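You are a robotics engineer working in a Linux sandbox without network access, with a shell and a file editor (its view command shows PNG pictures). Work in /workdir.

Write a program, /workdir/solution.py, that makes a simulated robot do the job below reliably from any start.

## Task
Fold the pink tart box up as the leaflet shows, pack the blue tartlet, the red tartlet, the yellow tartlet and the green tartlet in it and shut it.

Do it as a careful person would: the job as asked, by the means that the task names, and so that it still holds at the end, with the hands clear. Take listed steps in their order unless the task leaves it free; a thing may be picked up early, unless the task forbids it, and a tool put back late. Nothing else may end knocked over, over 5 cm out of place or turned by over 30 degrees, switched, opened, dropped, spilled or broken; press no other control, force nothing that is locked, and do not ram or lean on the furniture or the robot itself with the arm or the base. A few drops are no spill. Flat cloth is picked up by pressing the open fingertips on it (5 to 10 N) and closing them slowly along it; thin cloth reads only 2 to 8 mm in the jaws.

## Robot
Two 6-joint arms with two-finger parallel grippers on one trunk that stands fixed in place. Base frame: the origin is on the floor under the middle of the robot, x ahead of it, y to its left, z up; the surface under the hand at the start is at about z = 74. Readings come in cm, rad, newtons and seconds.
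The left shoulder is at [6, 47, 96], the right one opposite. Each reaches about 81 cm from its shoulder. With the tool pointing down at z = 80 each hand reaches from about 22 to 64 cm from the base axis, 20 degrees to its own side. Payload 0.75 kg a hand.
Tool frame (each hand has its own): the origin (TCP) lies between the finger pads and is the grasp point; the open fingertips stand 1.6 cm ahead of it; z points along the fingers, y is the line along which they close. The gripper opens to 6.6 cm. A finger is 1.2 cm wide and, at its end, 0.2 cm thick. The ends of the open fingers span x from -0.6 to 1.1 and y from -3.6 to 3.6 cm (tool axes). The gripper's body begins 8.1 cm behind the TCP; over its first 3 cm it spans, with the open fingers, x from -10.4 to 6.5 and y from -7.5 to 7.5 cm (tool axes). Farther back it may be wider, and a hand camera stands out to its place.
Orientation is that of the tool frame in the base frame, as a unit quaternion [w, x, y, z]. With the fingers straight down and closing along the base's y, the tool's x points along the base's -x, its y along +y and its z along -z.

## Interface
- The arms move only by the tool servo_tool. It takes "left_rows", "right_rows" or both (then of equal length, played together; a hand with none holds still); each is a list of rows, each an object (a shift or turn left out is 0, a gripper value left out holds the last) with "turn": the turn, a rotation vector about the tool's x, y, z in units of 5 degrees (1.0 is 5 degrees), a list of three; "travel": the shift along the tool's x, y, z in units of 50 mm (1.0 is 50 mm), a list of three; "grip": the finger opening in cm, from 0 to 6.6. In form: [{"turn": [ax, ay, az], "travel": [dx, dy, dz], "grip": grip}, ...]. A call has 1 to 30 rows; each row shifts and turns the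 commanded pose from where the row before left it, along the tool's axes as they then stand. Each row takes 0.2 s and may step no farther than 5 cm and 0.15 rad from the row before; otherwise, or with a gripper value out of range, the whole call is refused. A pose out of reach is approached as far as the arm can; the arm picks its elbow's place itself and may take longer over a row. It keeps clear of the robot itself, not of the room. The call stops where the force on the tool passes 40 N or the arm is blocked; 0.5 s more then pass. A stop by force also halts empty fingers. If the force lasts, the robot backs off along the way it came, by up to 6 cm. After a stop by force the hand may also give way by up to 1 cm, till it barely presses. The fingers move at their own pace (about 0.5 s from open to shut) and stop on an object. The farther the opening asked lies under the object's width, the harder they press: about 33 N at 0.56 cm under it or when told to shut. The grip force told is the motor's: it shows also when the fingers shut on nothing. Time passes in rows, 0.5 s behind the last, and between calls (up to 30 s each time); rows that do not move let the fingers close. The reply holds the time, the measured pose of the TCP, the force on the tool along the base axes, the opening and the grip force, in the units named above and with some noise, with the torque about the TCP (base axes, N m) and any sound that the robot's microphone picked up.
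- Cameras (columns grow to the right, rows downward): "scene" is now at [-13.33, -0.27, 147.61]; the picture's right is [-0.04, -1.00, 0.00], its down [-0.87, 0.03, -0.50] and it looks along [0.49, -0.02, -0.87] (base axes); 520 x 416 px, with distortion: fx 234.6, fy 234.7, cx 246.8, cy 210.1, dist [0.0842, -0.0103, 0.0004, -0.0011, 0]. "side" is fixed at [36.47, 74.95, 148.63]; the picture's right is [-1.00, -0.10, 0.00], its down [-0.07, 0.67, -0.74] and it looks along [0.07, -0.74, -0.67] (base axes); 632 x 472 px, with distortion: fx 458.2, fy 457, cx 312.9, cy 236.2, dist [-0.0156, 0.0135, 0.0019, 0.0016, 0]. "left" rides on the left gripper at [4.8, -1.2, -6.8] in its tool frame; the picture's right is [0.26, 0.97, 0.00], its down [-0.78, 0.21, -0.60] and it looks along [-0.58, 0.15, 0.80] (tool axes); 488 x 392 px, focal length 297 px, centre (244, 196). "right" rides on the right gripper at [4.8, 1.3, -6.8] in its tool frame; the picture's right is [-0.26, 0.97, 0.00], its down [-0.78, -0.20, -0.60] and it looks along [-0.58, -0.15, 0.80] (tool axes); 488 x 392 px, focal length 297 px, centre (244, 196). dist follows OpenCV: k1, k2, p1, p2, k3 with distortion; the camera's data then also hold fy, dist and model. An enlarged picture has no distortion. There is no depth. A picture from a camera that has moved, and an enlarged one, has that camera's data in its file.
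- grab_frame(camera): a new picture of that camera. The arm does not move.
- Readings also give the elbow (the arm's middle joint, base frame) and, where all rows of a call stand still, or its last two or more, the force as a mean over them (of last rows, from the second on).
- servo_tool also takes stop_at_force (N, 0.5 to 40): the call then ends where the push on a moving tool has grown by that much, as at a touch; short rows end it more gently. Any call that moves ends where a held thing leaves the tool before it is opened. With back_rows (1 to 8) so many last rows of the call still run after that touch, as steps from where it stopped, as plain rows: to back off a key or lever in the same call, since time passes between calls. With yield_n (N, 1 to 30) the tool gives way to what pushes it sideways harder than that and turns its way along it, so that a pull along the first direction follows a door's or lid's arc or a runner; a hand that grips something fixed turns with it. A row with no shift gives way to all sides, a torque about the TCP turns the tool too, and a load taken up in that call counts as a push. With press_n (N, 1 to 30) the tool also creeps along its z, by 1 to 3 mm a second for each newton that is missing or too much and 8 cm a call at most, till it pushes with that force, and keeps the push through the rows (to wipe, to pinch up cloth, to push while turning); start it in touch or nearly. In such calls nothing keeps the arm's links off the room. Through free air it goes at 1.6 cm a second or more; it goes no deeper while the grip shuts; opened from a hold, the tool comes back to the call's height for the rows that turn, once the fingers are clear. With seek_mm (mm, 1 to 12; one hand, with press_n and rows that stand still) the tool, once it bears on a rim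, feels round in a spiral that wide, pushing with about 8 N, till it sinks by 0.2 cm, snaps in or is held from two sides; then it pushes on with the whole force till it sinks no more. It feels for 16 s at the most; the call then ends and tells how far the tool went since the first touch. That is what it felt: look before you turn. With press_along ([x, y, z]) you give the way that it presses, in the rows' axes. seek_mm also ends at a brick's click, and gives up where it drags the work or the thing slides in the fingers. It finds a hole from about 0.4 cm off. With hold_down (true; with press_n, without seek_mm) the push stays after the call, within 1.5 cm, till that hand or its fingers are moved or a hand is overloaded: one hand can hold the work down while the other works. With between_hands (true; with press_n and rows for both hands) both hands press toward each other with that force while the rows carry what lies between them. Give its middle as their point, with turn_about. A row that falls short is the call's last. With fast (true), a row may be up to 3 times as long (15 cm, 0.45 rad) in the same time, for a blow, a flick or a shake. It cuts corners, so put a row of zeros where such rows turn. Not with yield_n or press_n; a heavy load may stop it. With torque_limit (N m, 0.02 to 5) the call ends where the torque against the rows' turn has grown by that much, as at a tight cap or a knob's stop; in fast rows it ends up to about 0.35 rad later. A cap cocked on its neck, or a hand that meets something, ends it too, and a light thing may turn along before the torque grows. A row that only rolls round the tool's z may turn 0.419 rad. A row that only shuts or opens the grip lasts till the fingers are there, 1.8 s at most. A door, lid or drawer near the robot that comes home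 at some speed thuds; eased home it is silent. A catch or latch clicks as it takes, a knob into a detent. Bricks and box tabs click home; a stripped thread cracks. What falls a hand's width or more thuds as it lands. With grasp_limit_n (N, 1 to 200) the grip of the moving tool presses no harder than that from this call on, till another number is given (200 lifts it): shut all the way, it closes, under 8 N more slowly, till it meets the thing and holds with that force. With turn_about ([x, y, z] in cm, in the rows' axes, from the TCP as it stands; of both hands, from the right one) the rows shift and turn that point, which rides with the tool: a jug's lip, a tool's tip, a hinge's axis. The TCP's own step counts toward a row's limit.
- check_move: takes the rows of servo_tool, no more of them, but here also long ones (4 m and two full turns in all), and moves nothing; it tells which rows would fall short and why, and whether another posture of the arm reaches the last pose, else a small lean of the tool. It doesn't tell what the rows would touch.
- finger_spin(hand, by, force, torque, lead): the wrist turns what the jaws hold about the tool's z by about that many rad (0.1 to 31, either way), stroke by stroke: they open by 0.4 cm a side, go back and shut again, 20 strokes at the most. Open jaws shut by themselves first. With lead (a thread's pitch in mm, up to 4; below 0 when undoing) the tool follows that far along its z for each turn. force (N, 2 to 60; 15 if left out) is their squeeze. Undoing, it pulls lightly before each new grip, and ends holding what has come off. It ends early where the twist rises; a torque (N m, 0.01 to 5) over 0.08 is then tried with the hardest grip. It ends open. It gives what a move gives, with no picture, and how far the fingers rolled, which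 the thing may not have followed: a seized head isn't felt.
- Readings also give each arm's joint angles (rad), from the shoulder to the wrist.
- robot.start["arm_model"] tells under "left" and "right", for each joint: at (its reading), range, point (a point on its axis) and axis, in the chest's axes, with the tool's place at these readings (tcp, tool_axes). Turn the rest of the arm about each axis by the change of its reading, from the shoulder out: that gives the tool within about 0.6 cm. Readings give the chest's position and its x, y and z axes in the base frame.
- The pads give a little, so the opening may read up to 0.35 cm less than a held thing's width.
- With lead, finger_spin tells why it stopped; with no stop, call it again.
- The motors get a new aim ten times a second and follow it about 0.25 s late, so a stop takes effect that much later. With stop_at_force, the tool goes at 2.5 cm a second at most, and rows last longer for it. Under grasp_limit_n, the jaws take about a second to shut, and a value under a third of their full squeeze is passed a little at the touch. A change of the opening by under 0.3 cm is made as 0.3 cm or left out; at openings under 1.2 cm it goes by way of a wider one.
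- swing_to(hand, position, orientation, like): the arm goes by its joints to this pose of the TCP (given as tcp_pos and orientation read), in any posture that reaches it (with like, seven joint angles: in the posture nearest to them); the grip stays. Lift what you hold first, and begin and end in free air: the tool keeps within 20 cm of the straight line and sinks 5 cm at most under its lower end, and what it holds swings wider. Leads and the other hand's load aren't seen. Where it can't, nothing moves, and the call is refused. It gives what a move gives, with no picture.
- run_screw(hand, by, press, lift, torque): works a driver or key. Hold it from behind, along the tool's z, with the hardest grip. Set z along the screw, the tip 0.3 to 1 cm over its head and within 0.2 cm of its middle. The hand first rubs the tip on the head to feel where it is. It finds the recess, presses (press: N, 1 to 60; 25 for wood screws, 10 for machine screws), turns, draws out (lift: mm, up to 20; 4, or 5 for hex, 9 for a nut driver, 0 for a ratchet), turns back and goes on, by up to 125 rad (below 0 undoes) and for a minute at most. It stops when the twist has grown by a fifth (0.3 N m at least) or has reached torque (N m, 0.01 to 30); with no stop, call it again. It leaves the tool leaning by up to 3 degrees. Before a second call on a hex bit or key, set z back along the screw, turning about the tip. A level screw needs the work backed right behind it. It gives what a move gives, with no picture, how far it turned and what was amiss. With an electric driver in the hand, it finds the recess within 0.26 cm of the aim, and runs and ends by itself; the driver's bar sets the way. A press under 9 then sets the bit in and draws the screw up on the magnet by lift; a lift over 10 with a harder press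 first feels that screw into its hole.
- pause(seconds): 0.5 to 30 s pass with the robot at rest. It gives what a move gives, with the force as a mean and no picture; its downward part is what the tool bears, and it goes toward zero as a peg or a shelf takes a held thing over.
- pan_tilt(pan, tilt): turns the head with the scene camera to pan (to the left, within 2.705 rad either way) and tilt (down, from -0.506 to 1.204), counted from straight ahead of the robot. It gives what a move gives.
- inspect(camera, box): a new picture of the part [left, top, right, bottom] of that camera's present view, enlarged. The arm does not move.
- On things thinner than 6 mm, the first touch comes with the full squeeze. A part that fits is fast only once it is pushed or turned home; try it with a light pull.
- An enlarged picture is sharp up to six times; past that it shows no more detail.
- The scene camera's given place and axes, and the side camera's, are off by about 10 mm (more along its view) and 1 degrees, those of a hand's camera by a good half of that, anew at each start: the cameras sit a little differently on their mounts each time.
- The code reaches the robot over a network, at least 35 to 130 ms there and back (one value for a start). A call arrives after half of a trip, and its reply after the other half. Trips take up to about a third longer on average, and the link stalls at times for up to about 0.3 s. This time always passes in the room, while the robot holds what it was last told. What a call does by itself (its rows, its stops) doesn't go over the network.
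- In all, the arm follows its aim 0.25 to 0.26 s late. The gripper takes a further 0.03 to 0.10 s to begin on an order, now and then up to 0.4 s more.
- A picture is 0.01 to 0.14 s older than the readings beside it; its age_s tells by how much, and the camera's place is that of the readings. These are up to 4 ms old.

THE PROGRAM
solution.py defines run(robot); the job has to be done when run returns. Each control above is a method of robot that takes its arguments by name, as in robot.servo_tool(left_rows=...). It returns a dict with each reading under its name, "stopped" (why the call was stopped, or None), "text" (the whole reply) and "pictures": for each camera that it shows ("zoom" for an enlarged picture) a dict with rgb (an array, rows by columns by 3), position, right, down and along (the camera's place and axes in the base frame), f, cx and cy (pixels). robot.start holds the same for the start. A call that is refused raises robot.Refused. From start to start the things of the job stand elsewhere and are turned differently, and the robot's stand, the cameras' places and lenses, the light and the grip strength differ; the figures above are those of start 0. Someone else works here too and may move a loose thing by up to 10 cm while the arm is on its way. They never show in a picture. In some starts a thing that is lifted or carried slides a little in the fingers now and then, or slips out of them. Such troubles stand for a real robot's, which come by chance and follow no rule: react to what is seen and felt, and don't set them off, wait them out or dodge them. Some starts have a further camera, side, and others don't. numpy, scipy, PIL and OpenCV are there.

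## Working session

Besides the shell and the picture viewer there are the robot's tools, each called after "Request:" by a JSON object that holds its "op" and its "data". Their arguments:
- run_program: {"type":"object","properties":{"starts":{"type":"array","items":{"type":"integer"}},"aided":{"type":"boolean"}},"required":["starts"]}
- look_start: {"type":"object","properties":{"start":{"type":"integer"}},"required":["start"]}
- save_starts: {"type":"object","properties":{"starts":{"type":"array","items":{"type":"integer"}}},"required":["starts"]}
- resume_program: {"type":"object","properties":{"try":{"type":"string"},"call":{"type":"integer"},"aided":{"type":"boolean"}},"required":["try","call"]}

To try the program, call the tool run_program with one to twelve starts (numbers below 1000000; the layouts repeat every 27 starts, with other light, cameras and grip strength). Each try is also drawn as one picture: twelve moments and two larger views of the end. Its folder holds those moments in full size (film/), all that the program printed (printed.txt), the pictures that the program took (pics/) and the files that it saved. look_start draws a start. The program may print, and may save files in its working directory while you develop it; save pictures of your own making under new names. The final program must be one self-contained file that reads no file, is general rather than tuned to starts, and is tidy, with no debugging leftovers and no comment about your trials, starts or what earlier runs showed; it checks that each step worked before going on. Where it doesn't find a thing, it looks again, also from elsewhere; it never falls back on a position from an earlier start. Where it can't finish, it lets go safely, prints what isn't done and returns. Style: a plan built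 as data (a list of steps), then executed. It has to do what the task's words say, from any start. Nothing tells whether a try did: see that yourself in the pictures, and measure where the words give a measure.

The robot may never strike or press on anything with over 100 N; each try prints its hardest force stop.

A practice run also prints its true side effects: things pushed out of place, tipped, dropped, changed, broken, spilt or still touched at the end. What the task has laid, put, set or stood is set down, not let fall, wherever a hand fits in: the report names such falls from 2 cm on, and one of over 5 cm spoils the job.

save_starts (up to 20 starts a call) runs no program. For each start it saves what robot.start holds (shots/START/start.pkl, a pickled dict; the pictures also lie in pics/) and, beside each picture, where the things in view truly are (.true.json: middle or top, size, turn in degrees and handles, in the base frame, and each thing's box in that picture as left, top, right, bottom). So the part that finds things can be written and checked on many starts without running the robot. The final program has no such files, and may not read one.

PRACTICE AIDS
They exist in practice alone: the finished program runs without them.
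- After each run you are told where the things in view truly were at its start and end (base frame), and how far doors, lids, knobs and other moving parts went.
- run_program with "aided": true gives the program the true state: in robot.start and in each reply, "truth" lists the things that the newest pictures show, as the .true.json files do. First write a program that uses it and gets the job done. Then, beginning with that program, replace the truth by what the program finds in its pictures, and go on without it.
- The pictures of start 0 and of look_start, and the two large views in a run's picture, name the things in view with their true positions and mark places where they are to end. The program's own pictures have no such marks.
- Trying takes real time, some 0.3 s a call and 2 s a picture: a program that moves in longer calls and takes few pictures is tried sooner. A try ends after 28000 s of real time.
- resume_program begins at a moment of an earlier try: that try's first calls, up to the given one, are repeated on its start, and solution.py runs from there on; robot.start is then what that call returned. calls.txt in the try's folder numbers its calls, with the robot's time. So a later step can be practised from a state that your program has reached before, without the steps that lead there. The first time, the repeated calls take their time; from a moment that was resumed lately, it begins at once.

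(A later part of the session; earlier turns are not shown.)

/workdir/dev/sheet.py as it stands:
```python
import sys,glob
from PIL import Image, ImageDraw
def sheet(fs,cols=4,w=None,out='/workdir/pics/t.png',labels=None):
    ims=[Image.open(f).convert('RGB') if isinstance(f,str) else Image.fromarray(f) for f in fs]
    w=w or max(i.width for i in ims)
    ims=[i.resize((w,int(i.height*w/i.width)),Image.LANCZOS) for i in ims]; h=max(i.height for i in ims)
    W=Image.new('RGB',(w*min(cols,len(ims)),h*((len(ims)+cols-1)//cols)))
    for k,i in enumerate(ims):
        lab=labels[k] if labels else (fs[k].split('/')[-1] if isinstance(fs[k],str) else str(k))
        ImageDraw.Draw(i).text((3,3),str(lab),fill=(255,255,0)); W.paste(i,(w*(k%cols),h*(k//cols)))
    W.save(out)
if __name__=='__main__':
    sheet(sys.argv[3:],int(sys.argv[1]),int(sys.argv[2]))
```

```bash
cd /workdir; ls; ls dev runs; wc -l dev/*.py
```

```text
__pycache__
dev
pics
runs
shots
solution.py
start0
dev:
blank.py
calib.py
dbg.py
e1.py
e2.py
e3.py
e3b.py
e4.py
fit0.py
kin.py
mk.sh
raw.py
rig.py
sheet.py
stub.py

runs:
003_start3
004_start3
005_start3
005_start9
006_start24
006_start25
006_start3
007_start24
008_start24
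009_start24
010_start24
011_start24
012_start25
012_start3
012_start9
    6 dev/blank.py
  147 dev/calib.py
   27 dev/dbg.py
   24 dev/e1.py
   19 dev/e2.py
   32 dev/e3.py
   20 dev/e3b.py
   33 dev/e4.py
   47 dev/fit0.py
  111 dev/kin.py
   31 dev/raw.py
  164 dev/rig.py
   13 dev/sheet.py
   53 dev/stub.py
  727 total
```

```bash
cd /workdir/dev; cat mk.sh kin.py blank.py rig.py
```

```text
#!/bin/bash
cd /workdir; out=""; for f in "$@"; do cat dev/$f.py; echo; echo; done > solution.py
python3 -m py_compile solution.py
import numpy as np
import cv2
from scipy.spatial.transform import Rotation

SIDE = {"left": 1.0, "right": -1.0}
UP = np.array([0.0, 0.0, 1.0])


def unit(v):
    v = np.asarray(v, float)
    return v / np.linalg.norm(v)


def rot(v):
    return cv2.Rodrigues(np.asarray(v, float))[0]


def rotvec(R):
    return Rotation.from_matrix(R).as_rotvec()


def frame(R=np.eye(3), p=(0, 0, 0)):
    T = np.eye(4)
    T[:3, :3], T[:3, 3] = R, p
    return T


def inv(T):
    return frame(T[:3, :3].T, -T[:3, :3].T @ T[:3, 3])


def apply(T, pts):
    return np.asarray(pts, float) @ T[:3, :3].T + T[:3, 3]


def wrap(a):
    return (a + np.pi) % (2 * np.pi) - np.pi


def rx(a):
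    c, s = np.cos(a), np.sin(a)
    return np.array([[1, 0, 0], [0, c, -s], [0, s, c]])


def ry(a):
    c, s = np.cos(a), np.sin(a)
    return np.array([[c, 0, s], [0, 1, 0], [-s, 0, c]])


def rz(a):
    c, s = np.cos(a), np.sin(a)
    return np.array([[c, -s, 0], [s, c, 0], [0, 0, 1]])


class Kinematics:
    """Closed-form model of one arm: yaw, shoulder, elbow, forearm roll, wrist pitch, wrist roll."""
    UPPER, BEND, FORE, HAND = 30.594, 0.1974, 30.0, 19.98
    LOW = np.array([-3.054, -1.815, 0.035, -3.054, -1.832, -3.054])
    HIGH = np.array([3.054, 1.221, 3.106, 3.054, 2.199, 3.054])

    def __init__(self, hand):
        self.s = -SIDE[hand]
        self.shoulder = np.array([6.0, 47.0 * SIDE[hand], 96.0])

    def chain(self, q):
        """Elbow, wrist and the tool's frame."""
        A = rz(self.s * q[0])
        elbow = self.shoulder + A @ ry(q[1] + self.BEND) @ [0, 0, self.UPPER]
        F = A @ ry(q[1] + q[2])
        wrist = elbow + F[:, 2] * self.FORE
        R = F @ rz(self.s * q[3]) @ ry(q[4]) @ rz(self.s * q[5])
        return elbow, wrist, frame(R, wrist + R[:, 2] * self.HAND)

    def fk(self, q):
        return self.chain(q)[2]

    def ik(self, T, near=None):
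        """Joint angles for a tool frame, or None where the wrist is out of reach."""
        w = T[:3, 3] - T[:3, 2] * self.HAND - self.shoulder
        yaw, r, d = np.arctan2(w[1], w[0]), np.hypot(w[0], w[1]), np.linalg.norm(w)
        c = (d * d - self.UPPER ** 2 - self.FORE ** 2) / (2 * self.UPPER * self.FORE)
        if abs(c) > 1:
            return None
        fold = np.arccos(c)
        lean = np.arctan2(r, w[2]) - np.arctan2(self.FORE * np.sin(fold), self.UPPER + self.FORE * c)
        q1, q2 = lean - self.BEND, fold + self.BEND
        W = (rz(yaw) @ ry(q1 + q2)).T @ T[:3, :3]
        a, b, g = np.arctan2(W[1, 2], W[0, 2]), np.arccos(np.clip(W[2, 2], -1, 1)), np.arctan2(W[2, 1], -W[2, 0])
        options = [np.array([self.s * yaw, q1, q2, self.s * a, b, self.s * g]),
                   np.array([self.s * yaw, q1, q2, self.s * wrap(a + np.pi), -b, self.s * wrap(g + np.pi)])]
        if near is None:
            return options[0]
        return min(options, key=lambda o: np.abs(o - near).sum() + 9 * np.any((o < self.LOW - 0.08) | (o > self.HIGH + 0.08)))

    def jacobian(self, q):
        T = self.fk(q)
        J = np.zeros((6, 6))
        for j in range(6):
            U = self.fk(q + 1e-5 * np.eye(6)[j])
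            D = U[:3, :3] @ T[:3, :3].T
            J[:, j] = np.r_[U[:3, 3] - T[:3, 3], D[2, 1], D[0, 2], D[1, 0]] / 1e-5
        return J


def read_pose(reply, hand):
    w, x, y, z = reply[hand + "_orientation"]
    return frame(Rotation.from_quat([x, y, z, w]).as_matrix(), reply[hand + "_tcp_pos"])


def read_joints(reply, hand):
    return np.delete(np.array(reply[hand + "_joint angles"], float), 2)
CARD = 0.28
WING = [(7.7, 14.5), (8.7, 14.65), (9.9, 15.5), (11.3, 17.3), (12.55, 19.7), (12.55, 26.55), (7.7, 28.45)]
HALF = ([(0, -19.87), (2.8, -19.87), (2.9, -20.19), (6.0, -20.19), (6.15, -19.87), (7.7, -19.87), (7.7, -13.86), (8.16, -13.86),
         (8.35, -13.7), (12.7, -13.7), (13.7, -11.7), (13.7, -7.82), (13.87, -7.82), (13.87, 7.82), (13.7, 7.82), (13.7, 11.7),
         (12.7, 13.7), (8.35, 13.7), (8.16, 13.86), (7.7, 13.86)] + WING + [(7.7, 29.16), (7.2, 29.16), (6.1, 33.95), (0, 33.95)])
OUTLINE = np.array(HALF + [(-x, y) for x, y in HALF[-2:0:-1]])
TABLE = 74.0
TIP = 1.6
OPEN = 6.6


class Failed(Exception):
    """A step that cannot be carried out."""


def delta(x):
    return frame(rot(x[3:]), x[:3])


def blend(A, B, t):
    return frame(A[:3, :3] @ rot(rotvec(A[:3, :3].T @ B[:3, :3]) * t), A[:3, 3] + (B[:3, 3] - A[:3, 3]) * t)


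def shifted(T, v):
    return frame(T[:3, :3], T[:3, 3] + v)


class Goal:
    """Where a hand is to be: a pose or joint angles, the finger opening, and the force that it exerts."""

    def __init__(self, at=None, grip=None, push=(0, 0, 0)):
        self.at, self.grip, self.push = at, grip, np.array(push, float)


class Arm:
    """One arm: its aim, the slack of its joints, and the errors of its readings."""
    SLACK = np.array([0.003, 0.016, 0.008, 0.004, 0.005, 0.003])
    STIFF = np.array([43.0, 200.0, 210.0, 78.0, 37.0, 10.0])

    def __init__(self, hand, reply):
        self.hand, self.kin = hand, Kinematics(hand)
        self.offset = np.zeros(6)
        self.mount = np.eye(4)
        self.bias = np.array([0, -0.004, 0, 0, -0.003, 0])
        self.grip = reply[hand + "_gripper_width"]
        self.read(reply)
        self.restart()

    def read(self, reply):
        joints = read_joints(reply, self.hand)
        fine = self.kin.ik(read_pose(reply, self.hand), joints)
        self.q = fine if fine is not None and np.abs(fine - joints).max() < 0.01 else joints
        self.force = np.array(reply[self.hand + "_wrist_force"], float)
        self.width = reply[self.hand + "_gripper_width"]

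    def restart(self):
        self.aim, self.lead, self.push = self.q.copy(), np.zeros(6), np.zeros(3)
        self.command = self.kin.fk(self.q)

    def point(self):
        return self.aim, self.grip, self.push

    def pose(self):
        return self.kin.fk(self.q + self.offset)

    def goal(self):
        return self.kin.fk(self.aim + self.offset)

    def solve(self, T, near=None):
        q = self.kin.ik(T, (self.aim if near is None else near) + self.offset)
        if q is None:
            return None
        q = q - self.offset
        return q if np.all(q > self.kin.LOW + [.05, .05, .3, .05, .05, .05]) and np.all(q < self.kin.HIGH - 0.05) else None

    def rows(self, path):
        """Servo rows along (joints, grip) points, each joint led by its slack the way that it moves."""
        rows = []
        for q, grip, push in path:
            self.lead = np.clip(self.lead + 12 * (q - self.aim), -self.SLACK, self.SLACK)
            self.aim, self.grip, self.push = q, grip, push
            give = self.kin.jacobian(q)[:3].T @ push / 100 / self.STIFF if push.any() else 0
            command = self.kin.fk(q + self.lead + self.bias + give)
            step, self.command = inv(self.command) @ command, command
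            rows.append({"travel": (step[:3, 3] / 5).tolist(), "turn": (np.degrees(rotvec(step[:3, :3])) / 5).tolist(),
                         "grip": float(np.clip(grip, 0, OPEN))})
        return rows


class Rig:
    """Both arms, moved in true poses of the base frame."""

    def __init__(self, robot):
        self.robot, self.reply = robot, robot.start
        self.arm = {hand: Arm(hand, robot.start) for hand in SIDE}

    def take(self, reply):
        self.reply = reply
        for arm in self.arm.values():
            arm.read(reply)
        return reply

    def play(self, paths, **options):
        """Runs one list of (joints, grip) for each hand, all of one length."""
        for i in range(0, max(map(len, paths.values())), 30):
            rows = {hand + "_rows": self.arm[hand].rows(path[i:i + 30]) for hand, path in paths.items()}
            reply = self.take(self.robot.servo_tool(**rows, **options))
            if reply["stopped"] or "out of reach" in reply["text"]:
                print("stopped:", reply["stopped"])
                for hand in paths:
                    self.arm[hand].restart()
                return False
        return True

    def run(self, stages, speed=2.0, joints=False, **options):
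        """Goes through stages {hand: pose or (pose, grip)}: on straight lines, or by the joints."""
        hands = [hand for hand in SIDE if any(hand in stage for stage in stages)]
        paths = {hand: [self.arm[hand].point()] for hand in hands}
        for stage in stages:
            n = stage.get("rows", 1)
            while True:
                legs = {hand: self.leg(hand, paths[hand][-1], stage.get(hand), n, joints) for hand in hands}
                need = max(self.strain(hand, [paths[hand][-1]] + legs[hand], stage.get("speed", speed)) for hand in hands)
                if need <= 1.001:
                    break
                n = max(n + 1, int(n * need))
                if n > 150:
                    raise Failed("a move passes a singular posture")
            for hand in hands:
                paths[hand] += legs[hand]
        return self.play({hand: path[1:] for hand, path in paths.items()}, **options)

    def leg(self, hand, begin, target, n, joints):
        arm, (q, grip, push) = self.arm[hand], begin
        if target is None:
            return [begin] * n
        goal = target if isinstance(target, Goal) else Goal(target)
        target, end_grip = q if goal.at is None else goal.at, grip if goal.grip is None else goal.grip
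        start, points = arm.kin.fk(q + arm.offset), []
        end = target if target.ndim == 1 else arm.solve(target, q) if joints else None
        for i in range(1, n + 1):
            q = begin[0] + (end - begin[0]) * i / n if end is not None else arm.solve(blend(start, target, i / n), q)
            if q is None:
                raise Failed(f"the {hand} arm does not reach {np.round(target[:3, 3])}")
            points.append((q, grip + (end_grip - grip) * i / n, push + (goal.push - push) * i / n))
        return points

    def strain(self, hand, path, speed):
        """The longest step of a path, as a share of what a row may do."""
        poses = [self.arm[hand].kin.fk(q) for q, _, _ in path]
        steps = [inv(a) @ b for a, b in zip(poses, poses[1:])]
        return max(max(np.linalg.norm(s[:3, 3]) for s in steps) / speed, max(np.linalg.norm(rotvec(s[:3, :3])) for s in steps) / 0.1,
                   np.abs(np.diff([q for q, _, _ in path], axis=0)).max() / 0.2)

    def move(self, speed=2.0, joints=False, **stage):
        return self.run([stage], speed, joints)

    def settle(self, *hands, within=0.12):
        """Works off what is left between aim and reading, for hands in free air."""
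        for _ in range(3):
            off = [h for h in hands if np.linalg.norm(self.arm[h].pose()[:3, 3] - self.arm[h].goal()[:3, 3]) > within]
            if not off:
                return
            for hand in off:
                arm = self.arm[hand]
                miss = arm.aim - arm.q
                lead = np.where(np.abs(miss) > 0.001, np.sign(miss) * arm.SLACK, arm.lead)
                arm.bias = arm.bias + np.where((lead * arm.lead > 0.5 * arm.SLACK ** 2), np.clip(miss, -0.02, 0.02), 0)
                arm.lead = lead
            self.play({h: [self.arm[h].point()] for h in off})
```

```bash
cd /workdir/dev; cat calib.py dbg.py e4.py stub.py
```

```text
from scipy.ndimage import map_coordinates
from scipy.optimize import least_squares


def camera_frame(picture):
    u, _, v = np.linalg.svd(np.c_[picture["right"], picture["down"], picture["along"]])
    return frame(u @ v, picture["position"])


def project(picture, T, points):
    """Pixels and depths of points, T taking them into the camera's frame."""
    P = apply(T, points)
    z = np.maximum(P[..., 2], 1e-3)
    return np.stack([P[..., 0] / z * picture["f"] + picture["cx"], P[..., 1] / z * picture["f"] + picture["cy"]], -1), P[..., 2]


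def pinkness(rgb):
    f = cv2.GaussianBlur(rgb.astype("f4"), (0, 0), 0.8)
    return (f[..., 0] + f[..., 2]) / 2 - f[..., 1], f.max(-1)


def along_outline(polygon, step=0.5):
    points, normals = [], []
    for a, b in zip(polygon, np.roll(polygon, -1, 0)):
        length = np.linalg.norm(b - a)
        if length >= 0.8:
            n = int(length / step)
            points += list(a + ((np.arange(n) + 0.5) / n)[:, None] * (b - a))
            normals += [np.array([b[1] - a[1], a[0] - b[0]]) / length] * n
    return np.array(points), np.array(normals)


RIM, RIM_OUT = (np.c_[v, np.full(len(v), z)] for v, z in zip(along_outline(OUTLINE), (CARD, 0)))


def match_rim(picture, T, radius):
    """Points of the flat blank's rim, the pixels where they are seen, and the edge normals there."""
    if "pink" not in picture:
        picture["pink"], bright = pinkness(picture["rgb"])
        picture["dark"] = cv2.dilate(cv2.erode((bright < 55).astype("u1"), np.ones((5, 5))), np.ones((11, 11)))
    uv, depth = project(picture, T, RIM)
    n = project(picture, T, RIM + 0.01 * np.cross(UP, RIM_OUT))[0] - uv
    n = np.c_[n[:, 1], -n[:, 0]] / (np.linalg.norm(n, axis=1)[:, None] + 1e-12)
    n *= np.sign(((project(picture, T, RIM + 0.01 * RIM_OUT)[0] - uv) * n).sum(1))[:, None]
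    t = np.arange(-radius - 2, radius + 2.1, 0.5)
    S = uv[:, None] + t[None, :, None] * n[:, None]
    value = map_coordinates(picture["pink"], [S[..., 1], S[..., 0]], order=1, cval=np.nan)
    dark = map_coordinates(picture["dark"], [S[..., 1], S[..., 0]], order=0, cval=1)
    drop, t = value[:, :-8] - value[:, 8:], t[4:-4]
    drop[(dark[:, :-8] > 0) | (dark[:, 8:] > 0) | np.isnan(drop)] = 0
    drop *= np.exp(-0.5 * (t / radius / 1.2) ** 2)
    k = drop.argmax(1)
    ok = (drop.max(1) > 10) & (depth > 3) & (k > 0) & (k < len(t) - 1)
    w = np.maximum(drop - 0.6 * drop.max(1)[:, None], 0) * (np.abs(np.arange(len(t)) - k[:, None]) < 6)
    seen = uv + ((w * t).sum(1) / (w.sum(1) + 1e-9))[:, None] * n
    return RIM[ok], seen[ok], n[ok]


def rim_error(picture, T, match):
    return ((project(picture, T, match[0])[0] - match[1]) * match[2]).sum(1)


def fit_rim(picture, T, radii=(40, 25, 12, 6, 3)):
    """The blank's frame in the camera's, refined from T, with its match and the count of points that agree."""
    x = np.zeros(6)
    for radius in radii:
        match = match_rim(picture, delta(x) @ T, radius)
        if len(match[0]) < 20:
            return T, match, 0
        x = least_squares(lambda x: np.r_[rim_error(picture, delta(x) @ T, match), x / [2, 2, 2, .1, .1, .1] * radius / 6], x,
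                          loss="cauchy", f_scale=max(0.7, radius / 5), x_scale=[1, 1, 1, .03, .03, .03]).x
    T = delta(x) @ T
    return T, match, int((np.abs(rim_error(picture, T, match)) < 0.7).sum())


def flat_frame(x, y, yaw):
    return frame(rz(yaw), [x, y, TABLE])


def hand_picture(rig, hand):
    arm = rig.arm[hand]
    picture = dict(rig.robot.grab_frame(camera=hand)["pictures"][hand], hand=hand)
    if not hasattr(arm, "camera"):
        arm.camera = inv(read_pose(rig.robot.start, hand)) @ camera_frame(rig.robot.start["pictures"][hand])
    q = arm.kin.ik(camera_frame(picture) @ inv(arm.camera), arm.q)
    picture["q"] = q if q is not None and np.abs(q - arm.q).max() < 0.02 else arm.q
    return picture


def hand_camera(rig, picture):
    arm = rig.arm[picture["hand"]]
    return arm.kin.fk(picture["q"] + arm.offset) @ arm.camera @ arm.mount


def adjust(rig, views, box):
    """Joint offsets, camera mounts and the blank's place that explain all hand views at once."""
    spread = np.r_[np.radians([1.2, 0.5, 0.5, 2.5, 2.5, 2.5]), 0.5, 0.5, 0.8, 0.007, 0.007, 0.007]
    spread = np.r_[spread, spread, 1.5, 1.5, 0.03]

    def use(x):
        for arm, part in zip(rig.arm.values(), (x[:12], x[12:24])):
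            arm.offset, arm.mount = part[:6], delta(part[6:])
        return flat_frame(*(np.array(box) + x[24:]))

    def errors(x):
        B = use(x * spread)
        return np.concatenate([rim_error(p, inv(hand_camera(rig, p)) @ B, match) / 2 for p, match in views] + [x])
    fit = least_squares(errors, np.zeros(27), loss="soft_l1")
    return use(fit.x * spread), 2 * np.median(np.abs(fit.fun[:-27]))


def aim_tool(point, azimuth, tilt, roll=0.0, tip=(0, 0, TIP)):
    """The tool leaning by tilt from straight down toward azimuth, with its point tip at point."""
    R = rz(azimuth) @ ry(np.pi - tilt) @ rz(roll)
    return frame(R, np.asarray(point, float) - R @ tip)


def calibrate(rig, box):
    B, views = flat_frame(*box), []
    middle = apply(B, [0, 7, 0])
    for turn, tilt, roll, distance in ((0, 0.0, 0, 20), (-0.2, 0.5, 0.9, 17), (0.2, 0.3, -0.7, 17), (0, 0.15, 1.5, 15), (0, 0.15, -1.3, 15)):
        stage = {}
        for hand, arm in rig.arm.items():
            for back in np.arange(0, 20, 2.0):
                d = middle - arm.kin.shoulder
                azimuth = np.arctan2(d[1], d[0]) + turn * SIDE[hand]
                T = aim_tool([0, 0, 0], azimuth, tilt, roll * SIDE[hand])
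                look = unit(T[:3, :3] @ [-0.4, 0, 0.9])
                T = shifted(T, middle - look * distance - back * unit(d * [1, 1, 0]))
                T[2, 3] = max(T[2, 3], TABLE + 11)
                T[0, 3] = np.clip(T[0, 3], 20, 48)
                T[1, 3] = SIDE[hand] * max(SIDE[hand] * (T[1, 3] - middle[1]), 13) + middle[1]
                q = arm.solve(T)
                if q is not None and q[2] > 0.6 and q[4] > 0.3:
                    stage[hand] = Goal(q, OPEN)
                    break
        if not stage: print("skip"); continue
        rig.move(speed=3.0, **stage)
        for hand in stage:
            picture = hand_picture(rig, hand)
            _, match, good = fit_rim(picture, inv(hand_camera(rig, picture)) @ B)
            print(hand[0], good, len(match[0]), end="; ")
            if good > 50 and good > 0.75 * len(match[0]):
                views.append((picture, match))
        B, miss = adjust(rig, views, box)
    print("calibrated", miss)
    return B
import pickle
np.set_printoptions(precision=2,suppress=True,linewidth=200)
def truth_of(r): return {t['name'].replace('pink tart box ','').replace('pink tart ',''):t for t in r.get('truth',[])}
def true_box(r):
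    th=truth_of(r); b=th['box']; return (b['centre'][0],b['centre'][1],np.radians(b['yaw']))
def short(n): return ''.join(w[0] for w in n.split()) if n not in('lid','box') else n
def state(r):
    th=truth_of(r); b=th.get('box',{})
    return '%s %s t%s | '%(b.get('centre'),b.get('yaw'),b.get('tilt'))+' '.join('%s=%.0f'%(short(k),t['now']) for k,t in sorted(th.items()) if 'now' in t and abs(t['now'])>.5)
def zoom(robot,P,half,cam='scene',p=None):
    p=p or robot.start['pictures'].get(cam) or CAMS[cam]
    u,v=project(p,inv(camera_frame(p)),np.array(P,float))[0]; half=half*p['f']/np.linalg.norm(np.array(P)-p['position'])
    H,W=p['rgb'].shape[:2] if 'rgb' in p else p['shape']
    return robot.inspect(camera=cam,box=[int(max(0,u-half*1.25)),int(max(0,v-half)),int(min(W,u+half*1.25)),int(min(H,v+half))])
def sound(r): return ' '.join(l for l in r['text'].split('\n') if any(w in l.lower() for w in('click','thud','sound','heard','crack')))
KNOWN=('time_s','left_','right_','chest','head pan','left joints allow','right joints allow')
class Spy:
    def __init__(s,robot): s._r=robot; s.start=robot.start; s.Refused=robot.Refused; s.log=[]; s.n=0
    def __getattr__(s,name):
        def f(**kw):
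            r=getattr(s._r,name)(**kw); s.n+=1
            odd=[l for l in r.get('text','').split('\n') if l and not l.startswith(KNOWN)]
            if odd and name not in('inspect','grab_frame'): print('   #%d'%s.n,name,odd)
            s.log.append((name,kw,{k:v for k,v in r.items() if k!='pictures'}))
            return r
        return f
    def save(s): pickle.dump(s.log,open('spy.pkl','wb'))
def run(robot):
    robot=Spy(robot); rig=Rig(robot); box=true_box(robot.start)
    L,R=rig.arm['left'],rig.arm['right']
    B=calibrate(rig,box); yaw=np.arctan2(B[1,0],B[0,0]); V=lambda *v:B[:3,:3]@v
    var={(44.7,-7.7):'near',(37.1,-6.0):'far',(45.4,-3.6):'front'}[tuple(box[:2])]
    def rep(tag,h,tip=(0,0,TIP),pic=None):
        a=rig.arm[h]; r=zoom(robot,apply(B,pic),16,'scene') if pic is not None else None
        print('#%d'%robot.n,tag,'aim',apply(inv(B)@a.goal(),tip),'is',apply(inv(B)@a.pose(),tip),'F',(B[:3,:3].T@a.force).round(0),state(r) if r else '')
    hold=lambda z:aim_tool(apply(B,[-2,7,z]),yaw-1.1,0.8)
    if var=='near': s=-1; al=0.35; be=-0.1
    if var=='far': s=1; al=0.1; be=0.5
    if var!='front':
        tip=(0,-s*3.3,TIP); pic=[0,0,2]
        def F(r,a,dz=0):
            Rm=B[:3,:3]@rx(be)@ry(s*(al+.3*a))@rz(np.pi/2)@ry(np.pi)
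            return frame(Rm,apply(B,[s*(8.16+r*np.cos(a)),-3,r*np.sin(a)+dz+.55*np.sin(be)])-Rm@tip)
        inw=lambda a:V(-s*np.cos(a),0,-np.sin(a))
        r0=5.7; rr=5.0
    else:
        tip=(0,3.3,TIP); pic=[0,-8,2]
        def F(r,a,dz=0):
            return aim_tool(apply(B,[0,-14.53-r*np.cos(a),r*np.sin(a)+dz+.15]),yaw+np.pi/2,0.9,-np.pi/2,tip)
        inw=lambda a:V(0,np.cos(a),-np.sin(a)); r0=5.35; rr=4.6
    print(F(7,0)[:3,:3],R.solve(F(7,0)))
    rig.move(joints=True,left=Goal(hold(5),0),right=F(r0+1.3,0,5))
    rig.move(left=hold(1.8),right=F(r0+1.3,0,1.5),speed=1); rig.settle('left','right'); rep('l','left'); rep('r','right',tip)
    rig.run([dict(left=hold(.9),right=F(r0+1.3,0,0),rows=4),dict(left=Goal(push=[0,0,-12]),right=Goal(push=[0,0,-2]),rows=4)]); rep('l','left'); rep('r','right',tip,pic)
    rig.run([dict(right=Goal(F(r0,0),push=[0,0,-2]),rows=4),dict(right=Goal(push=3*inw(0)),rows=4)]); rep('r','right',tip,pic)
    for a in (7,15,30):
        a=np.radians(a); rig.move(right=Goal(F(r0 if a<.2 else rr,a),push=(3 if a<.2 else 1)*inw(a)),speed=.2); rep('r','right',tip,pic)
    for a in (60,90,40,0):
        a=np.radians(a); rig.move(right=Goal(F(rr,a,0 if a else 1)),speed=.5); rep('r','right',tip,pic)
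    robot.save()
"""kinematic stand-in for the robot: catches crashes and unreachable poses before a real run"""
import sys,pickle,json,runpy,copy,glob,numpy as np,cv2
sys.path.insert(0,'/workdir/dev')
from kin import *
exec(open('/workdir/dev/blank.py').read())
class Refused(Exception): pass
class Stub:
    Refused=Refused
    def __init__(s,n):
        s.start=pickle.load(open(f'/workdir/shots/{n}/start.pkl','rb')); th={}
        for f in glob.glob(f'/workdir/shots/{n}/pics/*.true.json'):
            for t in json.load(open(f))['things']: th[t['name']]=t
        s.start['truth']=list(th.values()); b=th['pink tart box']; s.B=frame(rz(np.radians(b['yaw'])),b['centre'][:2]+[74])
        s.K={h:Kinematics(h) for h in SIDE}; s.cmd={h:read_pose(s.start,h) for h in SIDE}; s.q={h:s.K[h].ik(s.cmd[h],read_joints(s.start,h)) for h in SIDE}
        s.g={h:6.6 for h in SIDE}; s.t=0; s.n=0; s.pics=0
        s.cam={h:inv(s.cmd[h])@frame(np.c_[tuple(s.start['pictures'][h][k] for k in('right','down','along'))],s.start['pictures'][h]['position']) for h in SIDE}
    def reply(s):
        r={k:v for k,v in s.start.items() if k!='arm_model'}; r['pictures']={}; r['time_s']=s.t; r['text']=''
        for h in SIDE:
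            T=s.K[h].fk(s.q[h]); x,y,z,w=Rotation.from_matrix(T[:3,:3]).as_quat()
            r[h+'_tcp_pos']=T[:3,3].tolist(); r[h+'_orientation']=[w,x,y,z]; r[h+'_joint angles']=np.insert(s.q[h],2,0).tolist(); r[h+'_gripper_width']=s.g[h]
        return r
    def servo_tool(s,**kw):
        s.n+=1; L=set()
        for h in SIDE:
            rows=kw.get(h+'_rows')
            if not rows: continue
            assert 1<=len(rows)<=30; L.add(len(rows))
            for row in rows:
                t=np.array(row.get('travel',[0,0,0]))*5; a=np.radians(np.array(row.get('turn',[0,0,0]))*5)
                assert np.linalg.norm(t)<=5 and np.linalg.norm(a)<=.15,(t,a)
                s.cmd[h]=s.cmd[h]@frame(rot(a),t); q=s.K[h].ik(s.cmd[h],s.q[h]); assert q is not None
                e=q-s.q[h]-[0,-.004,0,0,-.003,0]; d=np.array([0.003,0.016,0.008,0.004,0.005,0.003]); s.q[h]=s.q[h]+e-np.clip(e,-d,d); s.g[h]=row.get('grip',s.g[h])
        assert len(L)==1; s.t+=.6+.2*L.pop()
        return s.reply()
    def pause(s,seconds): s.t+=seconds; return s.reply()
    def check_move(s,**kw): return {"text":""}
    def pan_tilt(s,pan,tilt): return s.reply()
    def grab_frame(s,camera):
        s.pics+=1; p=dict(s.start['pictures'][camera])
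        if camera in SIDE:
            C=s.K[camera].fk(s.q[camera])@s.cam[camera]; p.update(position=C[:3,3],right=C[:3,0],down=C[:3,1],along=C[:3,2])
            v,u=np.mgrid[:392,:488]; d=np.stack([(u-p['cx'])/p['f'],(v-p['cy'])/p['f'],u*0+1],-1)@(inv(s.B)@C)[:3,:3].T; o=(inv(s.B)@C)[:3,3]
            P=o+d*((CARD-o[2])/np.minimum(d[...,2],-1e-3))[...,None]
            tex=np.full((1600,800,3),(130,115,100),'u1'); cv2.fillPoly(tex,[np.round((OUTLINE+[20,40])*20).astype(int)],(200,125,125),cv2.LINE_AA)
            p['rgb']=cv2.remap(tex,((P[...,0]+20)*20).astype('f4'),((P[...,1]+40)*20).astype('f4'),cv2.INTER_LINEAR,borderValue=(130,115,100))
        return {'pictures':{camera:p},'truth':s.start['truth'],'text':''}
    def inspect(s,camera,box):
        s.pics+=1; return {'pictures':{'zoom':dict(s.start['pictures'][camera])},'truth':s.start['truth'],'text':''}
if __name__=='__main__':
    import os; os.makedirs('/tmp/stub',exist_ok=True); os.chdir('/tmp/stub')
    for n in sys.argv[1:]:
        r=Stub(int(n)); runpy.run_path('/workdir/solution.py')['run'](r); print('== stub',n,'time',round(r.t),'calls',r.n,'pics',r.pics)
```

View /workdir/start0/pics/000_scene.png

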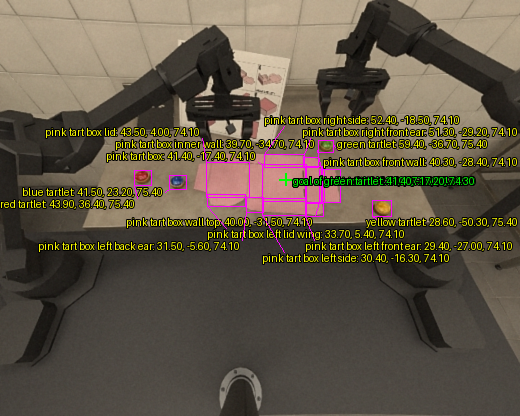

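View /workdir/start0/pics/000_side.png

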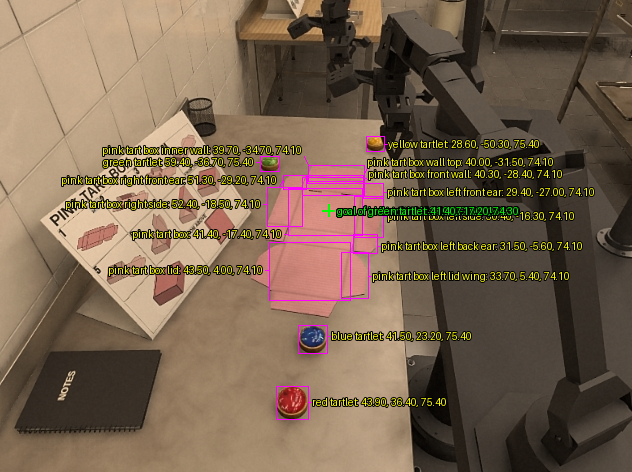

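```bash
cd /workdir; ls runs/012_start3 runs/012_start3/film runs/012_start3/pics pics; cat runs/012_start3/printed.txt; cat shots/3/pics/*scene.true.json | python3 -c "
import json,sys
d=json.load(sys.stdin)
for t in d['things']: print(t)
"
```

```text
pics:
all_scene.png
t.png

runs/012_start3:
calls.txt
film
film.png
pics
printed.txt
solution.py
spy.pkl

runs/012_start3/film:
00_0s.png
01_7s.png
02_12s.png
03_12s.png
04_18s.png
05_25s.png
06_32s.png
07_38s.png
08_44s.png
09_44s.png
10_49s.png
11_53s.png

runs/012_start3/pics:
000_left.json
000_left.png
000_right.json
000_right.png
000_scene.json
000_scene.png
000_side.json
000_side.png
002_left.json
002_left.png
003_right.json
003_right.png
006_left.json
006_left.png
007_right.json
007_right.png
010_left.json
010_left.png
011_right.json
011_right.png
014_left.json
014_left.png
015_right.json
015_right.png
018_left.json
018_left.png
019_right.json
019_right.png
028_zoom.json
028_zoom.png
030_zoom.json
030_zoom.png
032_zoom.json
032_zoom.png
035_zoom.json
035_zoom.png
037_zoom.json
037_zoom.png
039_zoom.json
039_zoom.png
042_zoom.json
042_zoom.png
044_zoom.json
044_zoom.png
046_zoom.json
046_zoom.png
l 145 159; r 143 158; l 143 152; r 162 162; l 93 93; r 95 103; l 147 153; r 133 133; l 74 75; r 84 87; calibrated 0.21737116307124166
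[[ 0.99  0.07 -0.09]
 [ 0.11 -0.62  0.78]
 [-0.   -0.78 -0.62]] [0.16 0.76 1.7  1.14 1.03 2.41]
#20 l aim [-2.   7.   1.8] is [-1.92  7.01  1.76] F [-4.  5.  4.] 
#20 r aim [  0.   -21.18   1.65] is [ -0.04 -21.11   1.72] F [-1.  1. -4.] 
#21 l aim [-2.   7.   0.9] is [-1.76  7.17  0.81] F [-0.  1. 20.] 
#22 r aim [  0.   -21.18   0.15] is [  0.26 -21.17   0.13] F [-4. -1.  2.] [45.4, -3.6, 74.1] 6.0 t0 | 
#24 r aim [  0.   -19.88   0.15] is [  0.13 -19.94   0.08] F [ -4. -12.   2.] [45.4, -3.6, 74.1] 6.0 t0 | 
#26 r aim [ -0.   -19.84   0.8 ] is [ -0.35 -19.91   0.39] F [ 6. -9. -5.] [45.5, -3.6, 74.1] 6.0 t0 | iw=1 wt=1
#28 r aim [ -0.   -18.97   1.34] is [ -0.03 -19.76   0.86] F [-3. -9. -3.] [45.5, -3.5, 74.1] 7.0 t0 | fw=1 iw=2 wt=2
#30 r aim [ -0.   -18.51   2.45] is [  0.09 -19.48   2.2 ] F [ 6. -8. -2.] [45.6, -3.4, 74.1] 7.0 t0 | fw=2 iw=8 wt=8
#32 r aim [ -0.   -16.83   4.13] is [  0.41 -18.13   4.15] F [ -5. -10.   0.] [45.7, -3.3, 74.1] 8.0 t0 | iw=26 wt=17
#34 r aim [ -0.   -14.53   4.75] is [  0.5  -14.91   5.73] F [-3. -4.  4.] [45.7, -3.3, 74.1] 8.0 t0 | iw=68 wt=14
#36 r aim [ -0.   -18.05   3.11] is [  0.46 -18.58   3.48] F [ 2. -2.  3.] [45.7, -3.3, 74.1] 8.0 t0 | iw=32 wt=3
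#38 r aim [ -0.   -19.13   1.15] is [  0.43 -19.57   1.45] F [-7. -5.  4.] [45.7, -3.3, 74.1] 8.0 t0 | iw=13
{'name': 'pink tart box', 'centre': [45.4, -3.6, 74.1], 'size': [16.3, 16.3, 0.3], 'yaw': 6.0, 'tilt': 0, 'foot_top_z': [74.0, 74.3], 'box': [224, 186, 273, 225]}
{'name': 'blue tartlet', 'centre': [52.4, 38.6, 75.4], 'size': [5.4, 5.4, 2.9], 'yaw': -179.0, 'tilt': 0, 'foot_top_z': [74.0, 76.9], 'box': [132, 191, 148, 204]}
{'name': 'pink tart box inside', 'top': [45.4, -3.4, 74.3], 'size': [13.6, 12.6], 'yaw': 6.0}
{'name': 'red tartlet', 'centre': [63.2, 35.9, 75.4], 'size': [5.4, 5.4, 2.9], 'yaw': 110.0, 'tilt': 0, 'foot_top_z': [74.0, 76.9], 'box': [143, 176, 153, 183]}
{'name': 'yellow tartlet', 'centre': [67.1, -30.8, 75.4], 'size': [5.4, 5.4, 2.9], 'yaw': -153.0, 'tilt': 0, 'foot_top_z': [74.0, 76.9], 'box': [298, 154, 312, 166]}
{'name': 'green tartlet', 'centre': [35.6, -34.9, 75.4], 'size': [5.4, 5.4, 2.9], 'yaw': 57.0, 'tilt': 0, 'foot_top_z': [74.0, 76.9], 'box': [327, 210, 343, 225]}
{'name': 'pink tart box left lid wing', 'centre': [33.3, 17.1, 74.1], 'handles': [[31.2, 18.3, 74.1]], 'moves': 'turns', 'axis': [-0.11, 0.99, 0.0], 'pivot': [35.5, 17.0, 74.1], 'now': 0.0, 'shut_open': [90.0, 0.0], 'box': [174, 227, 213, 244]}
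{'name': 'pink tart box left front ear', 'centre': [35.7, -15.5, 74.1], 'handles': [[37.0, -17.6, 74.1]], 'moves': 'turns', 'axis': [-0.99, -0.11, 0.0], 'pivot': [35.3, -12.5, 74.1], 'now': -0.0, 'shut_open': [90.0, 0.0], 'box': [272, 216, 291, 230]}
{'name': 'pink tart box left back ear', 'centre': [33.4, 5.9, 74.1], 'handles': [[34.2, 8.3, 74.1]], 'moves': 'turns', 'axis': [0.99, 0.11, 0.0], 'pivot': [33.6, 3.0, 74.1], 'now': 0.0, 'shut_open': [90.0, 0.0], 'box': [214, 225, 233, 239]}
{'name': 'pink tart box wall top', 'centre': [47.0, -17.7, 74.1], 'moves': 'turns', 'axis': [-0.99, -0.11, 0.0], 'pivot': [46.9, -17.4, 74.1], 'now': -0.0, 'shut_open': [90.0, 0.0], 'box': [277, 183, 289, 214]}
{'name': 'pink tart box inner wall', 'centre': [47.3, -20.8, 74.1], 'handles': [[47.5, -22.8, 74.1]], 'moves': 'turns', 'axis': [-0.99, -0.11, 0.0], 'pivot': [47.0, -18.0, 74.1], 'now': -0.0, 'shut_open': [90.0, 0.0], 'box': [278, 182, 303, 214]}
{'name': 'pink tart box front wall', 'centre': [46.6, -14.5, 74.1], 'moves': 'turns', 'axis': [-0.99, -0.11, 0.0], 'pivot': [46.3, -11.7, 74.1], 'now': -0.0, 'shut_open': [90.0, 0.0], 'box': [263, 183, 288, 217]}
{'name': 'pink tart box lid', 'centre': [43.1, 17.8, 74.1], 'moves': 'turns', 'axis': [0.99, 0.11, 0.0], 'pivot': [44.0, 10.2, 74.1], 'now': 0.0, 'shut_open': [90.0, 0.0], 'box': [171, 194, 214, 234]}
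{'name': 'pink tart box back wall', 'centre': [44.3, 7.4, 74.1], 'moves': 'turns', 'axis': [0.99, 0.11, 0.0], 'pivot': [44.6, 4.5, 74.1], 'now': -0.0, 'shut_open': [90.0, 0.0], 'box': [210, 192, 229, 227]}
{'name': 'pink tart box left side', 'centre': [34.5, -4.8, 74.1], 'moves': 'turns', 'axis': [-0.11, 0.99, 0.0], 'pivot': [37.3, -4.5, 74.1], 'now': -0.0, 'shut_open': [90.0, 0.0], 'box': [230, 217, 276, 238]}
{'name': 'pink tart box lid flap', 'centre': [42.1, 27.8, 74.1], 'handles': [[41.9, 29.5, 74.1]], 'moves': 'turns', 'axis': [0.99, 0.11, 0.0], 'pivot': [42.3, 25.4, 74.1], 'now': 0.0, 'shut_open': [90.0, 0.0], 'box': [157, 201, 171, 232]}
```

```bash
cd /workdir; ls runs/003_start3/pics runs/004_start3/pics runs/005_start3/pics| grep png | tr '\n' ' '; cat dev/e1.py
```

```text
000_left.png 000_right.png 000_scene.png 000_side.png 001_zoom.png 002_zoom.png 003_zoom.png 004_zoom.png 005_zoom.png 006_zoom.png 007_zoom.png 000_left.png 000_right.png 000_scene.png 000_side.png 034_left.png 000_left.png 000_right.png 000_scene.png 000_side.png def run(robot):
    a=Raw(robot); rng=np.random.default_rng(int(robot.start['left_tcp_pos'][0]*100)); log=[]; K=a.K
    def rec(r,pics=False):
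        P={}
        if pics:
            for h in SIDE: P[h]=robot.grab_frame(camera=h)['pictures'][h]
        log.append((dict(a.q),{k:v for k,v in r.items() if k!='pictures'},P))
    rec(robot.start); log[0][2].update(robot.start['pictures'])
    c=np.array([t for t in robot.start['truth'] if t['name']=='pink tart box'][0]['centre'])
    for big in range(10):
        tg={}
        for h,s in SIDE.items():
            while 1:
                p=np.array([c[0]+rng.uniform(-14,2),s*rng.uniform(11,20),rng.uniform(82,93)])
                sh=K[h].shoulder; az=np.arctan2(p[1]-sh[1],p[0]-sh[0])
                T=pose(p,az+rng.uniform(-.5,.5),rng.uniform(0,.7),rng.uniform(-.6,.6))
                q=K[h].ik(T)
                if q is not None and q[2]>0.7 and q[4]>0.5 and abs(q[5])<2: break
            tg[h]=q
        r=a.goq(**tg); rec(r,True)
        for k in range(5):
            sc=[.06,.06,.04,.03,0][k]
            r=a.goq(n=[2,5,3,3,3][k],**{h:tg[h]+rng.uniform(-1,1,6)*sc if sc else a.q[h] for h in SIDE}); rec(r,k==1)
    pickle.dump(log,open('log.pkl','wb'))
```

```bash
cd /workdir; python3 dev/sheet.py 3 520 runs/003_start3/pics/00[1-6]_zoom.png; python3 -c "
from PIL import Image; print(Image.open('/workdir/pics/t.png').size)"
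```

```text
(1560, 834)
```

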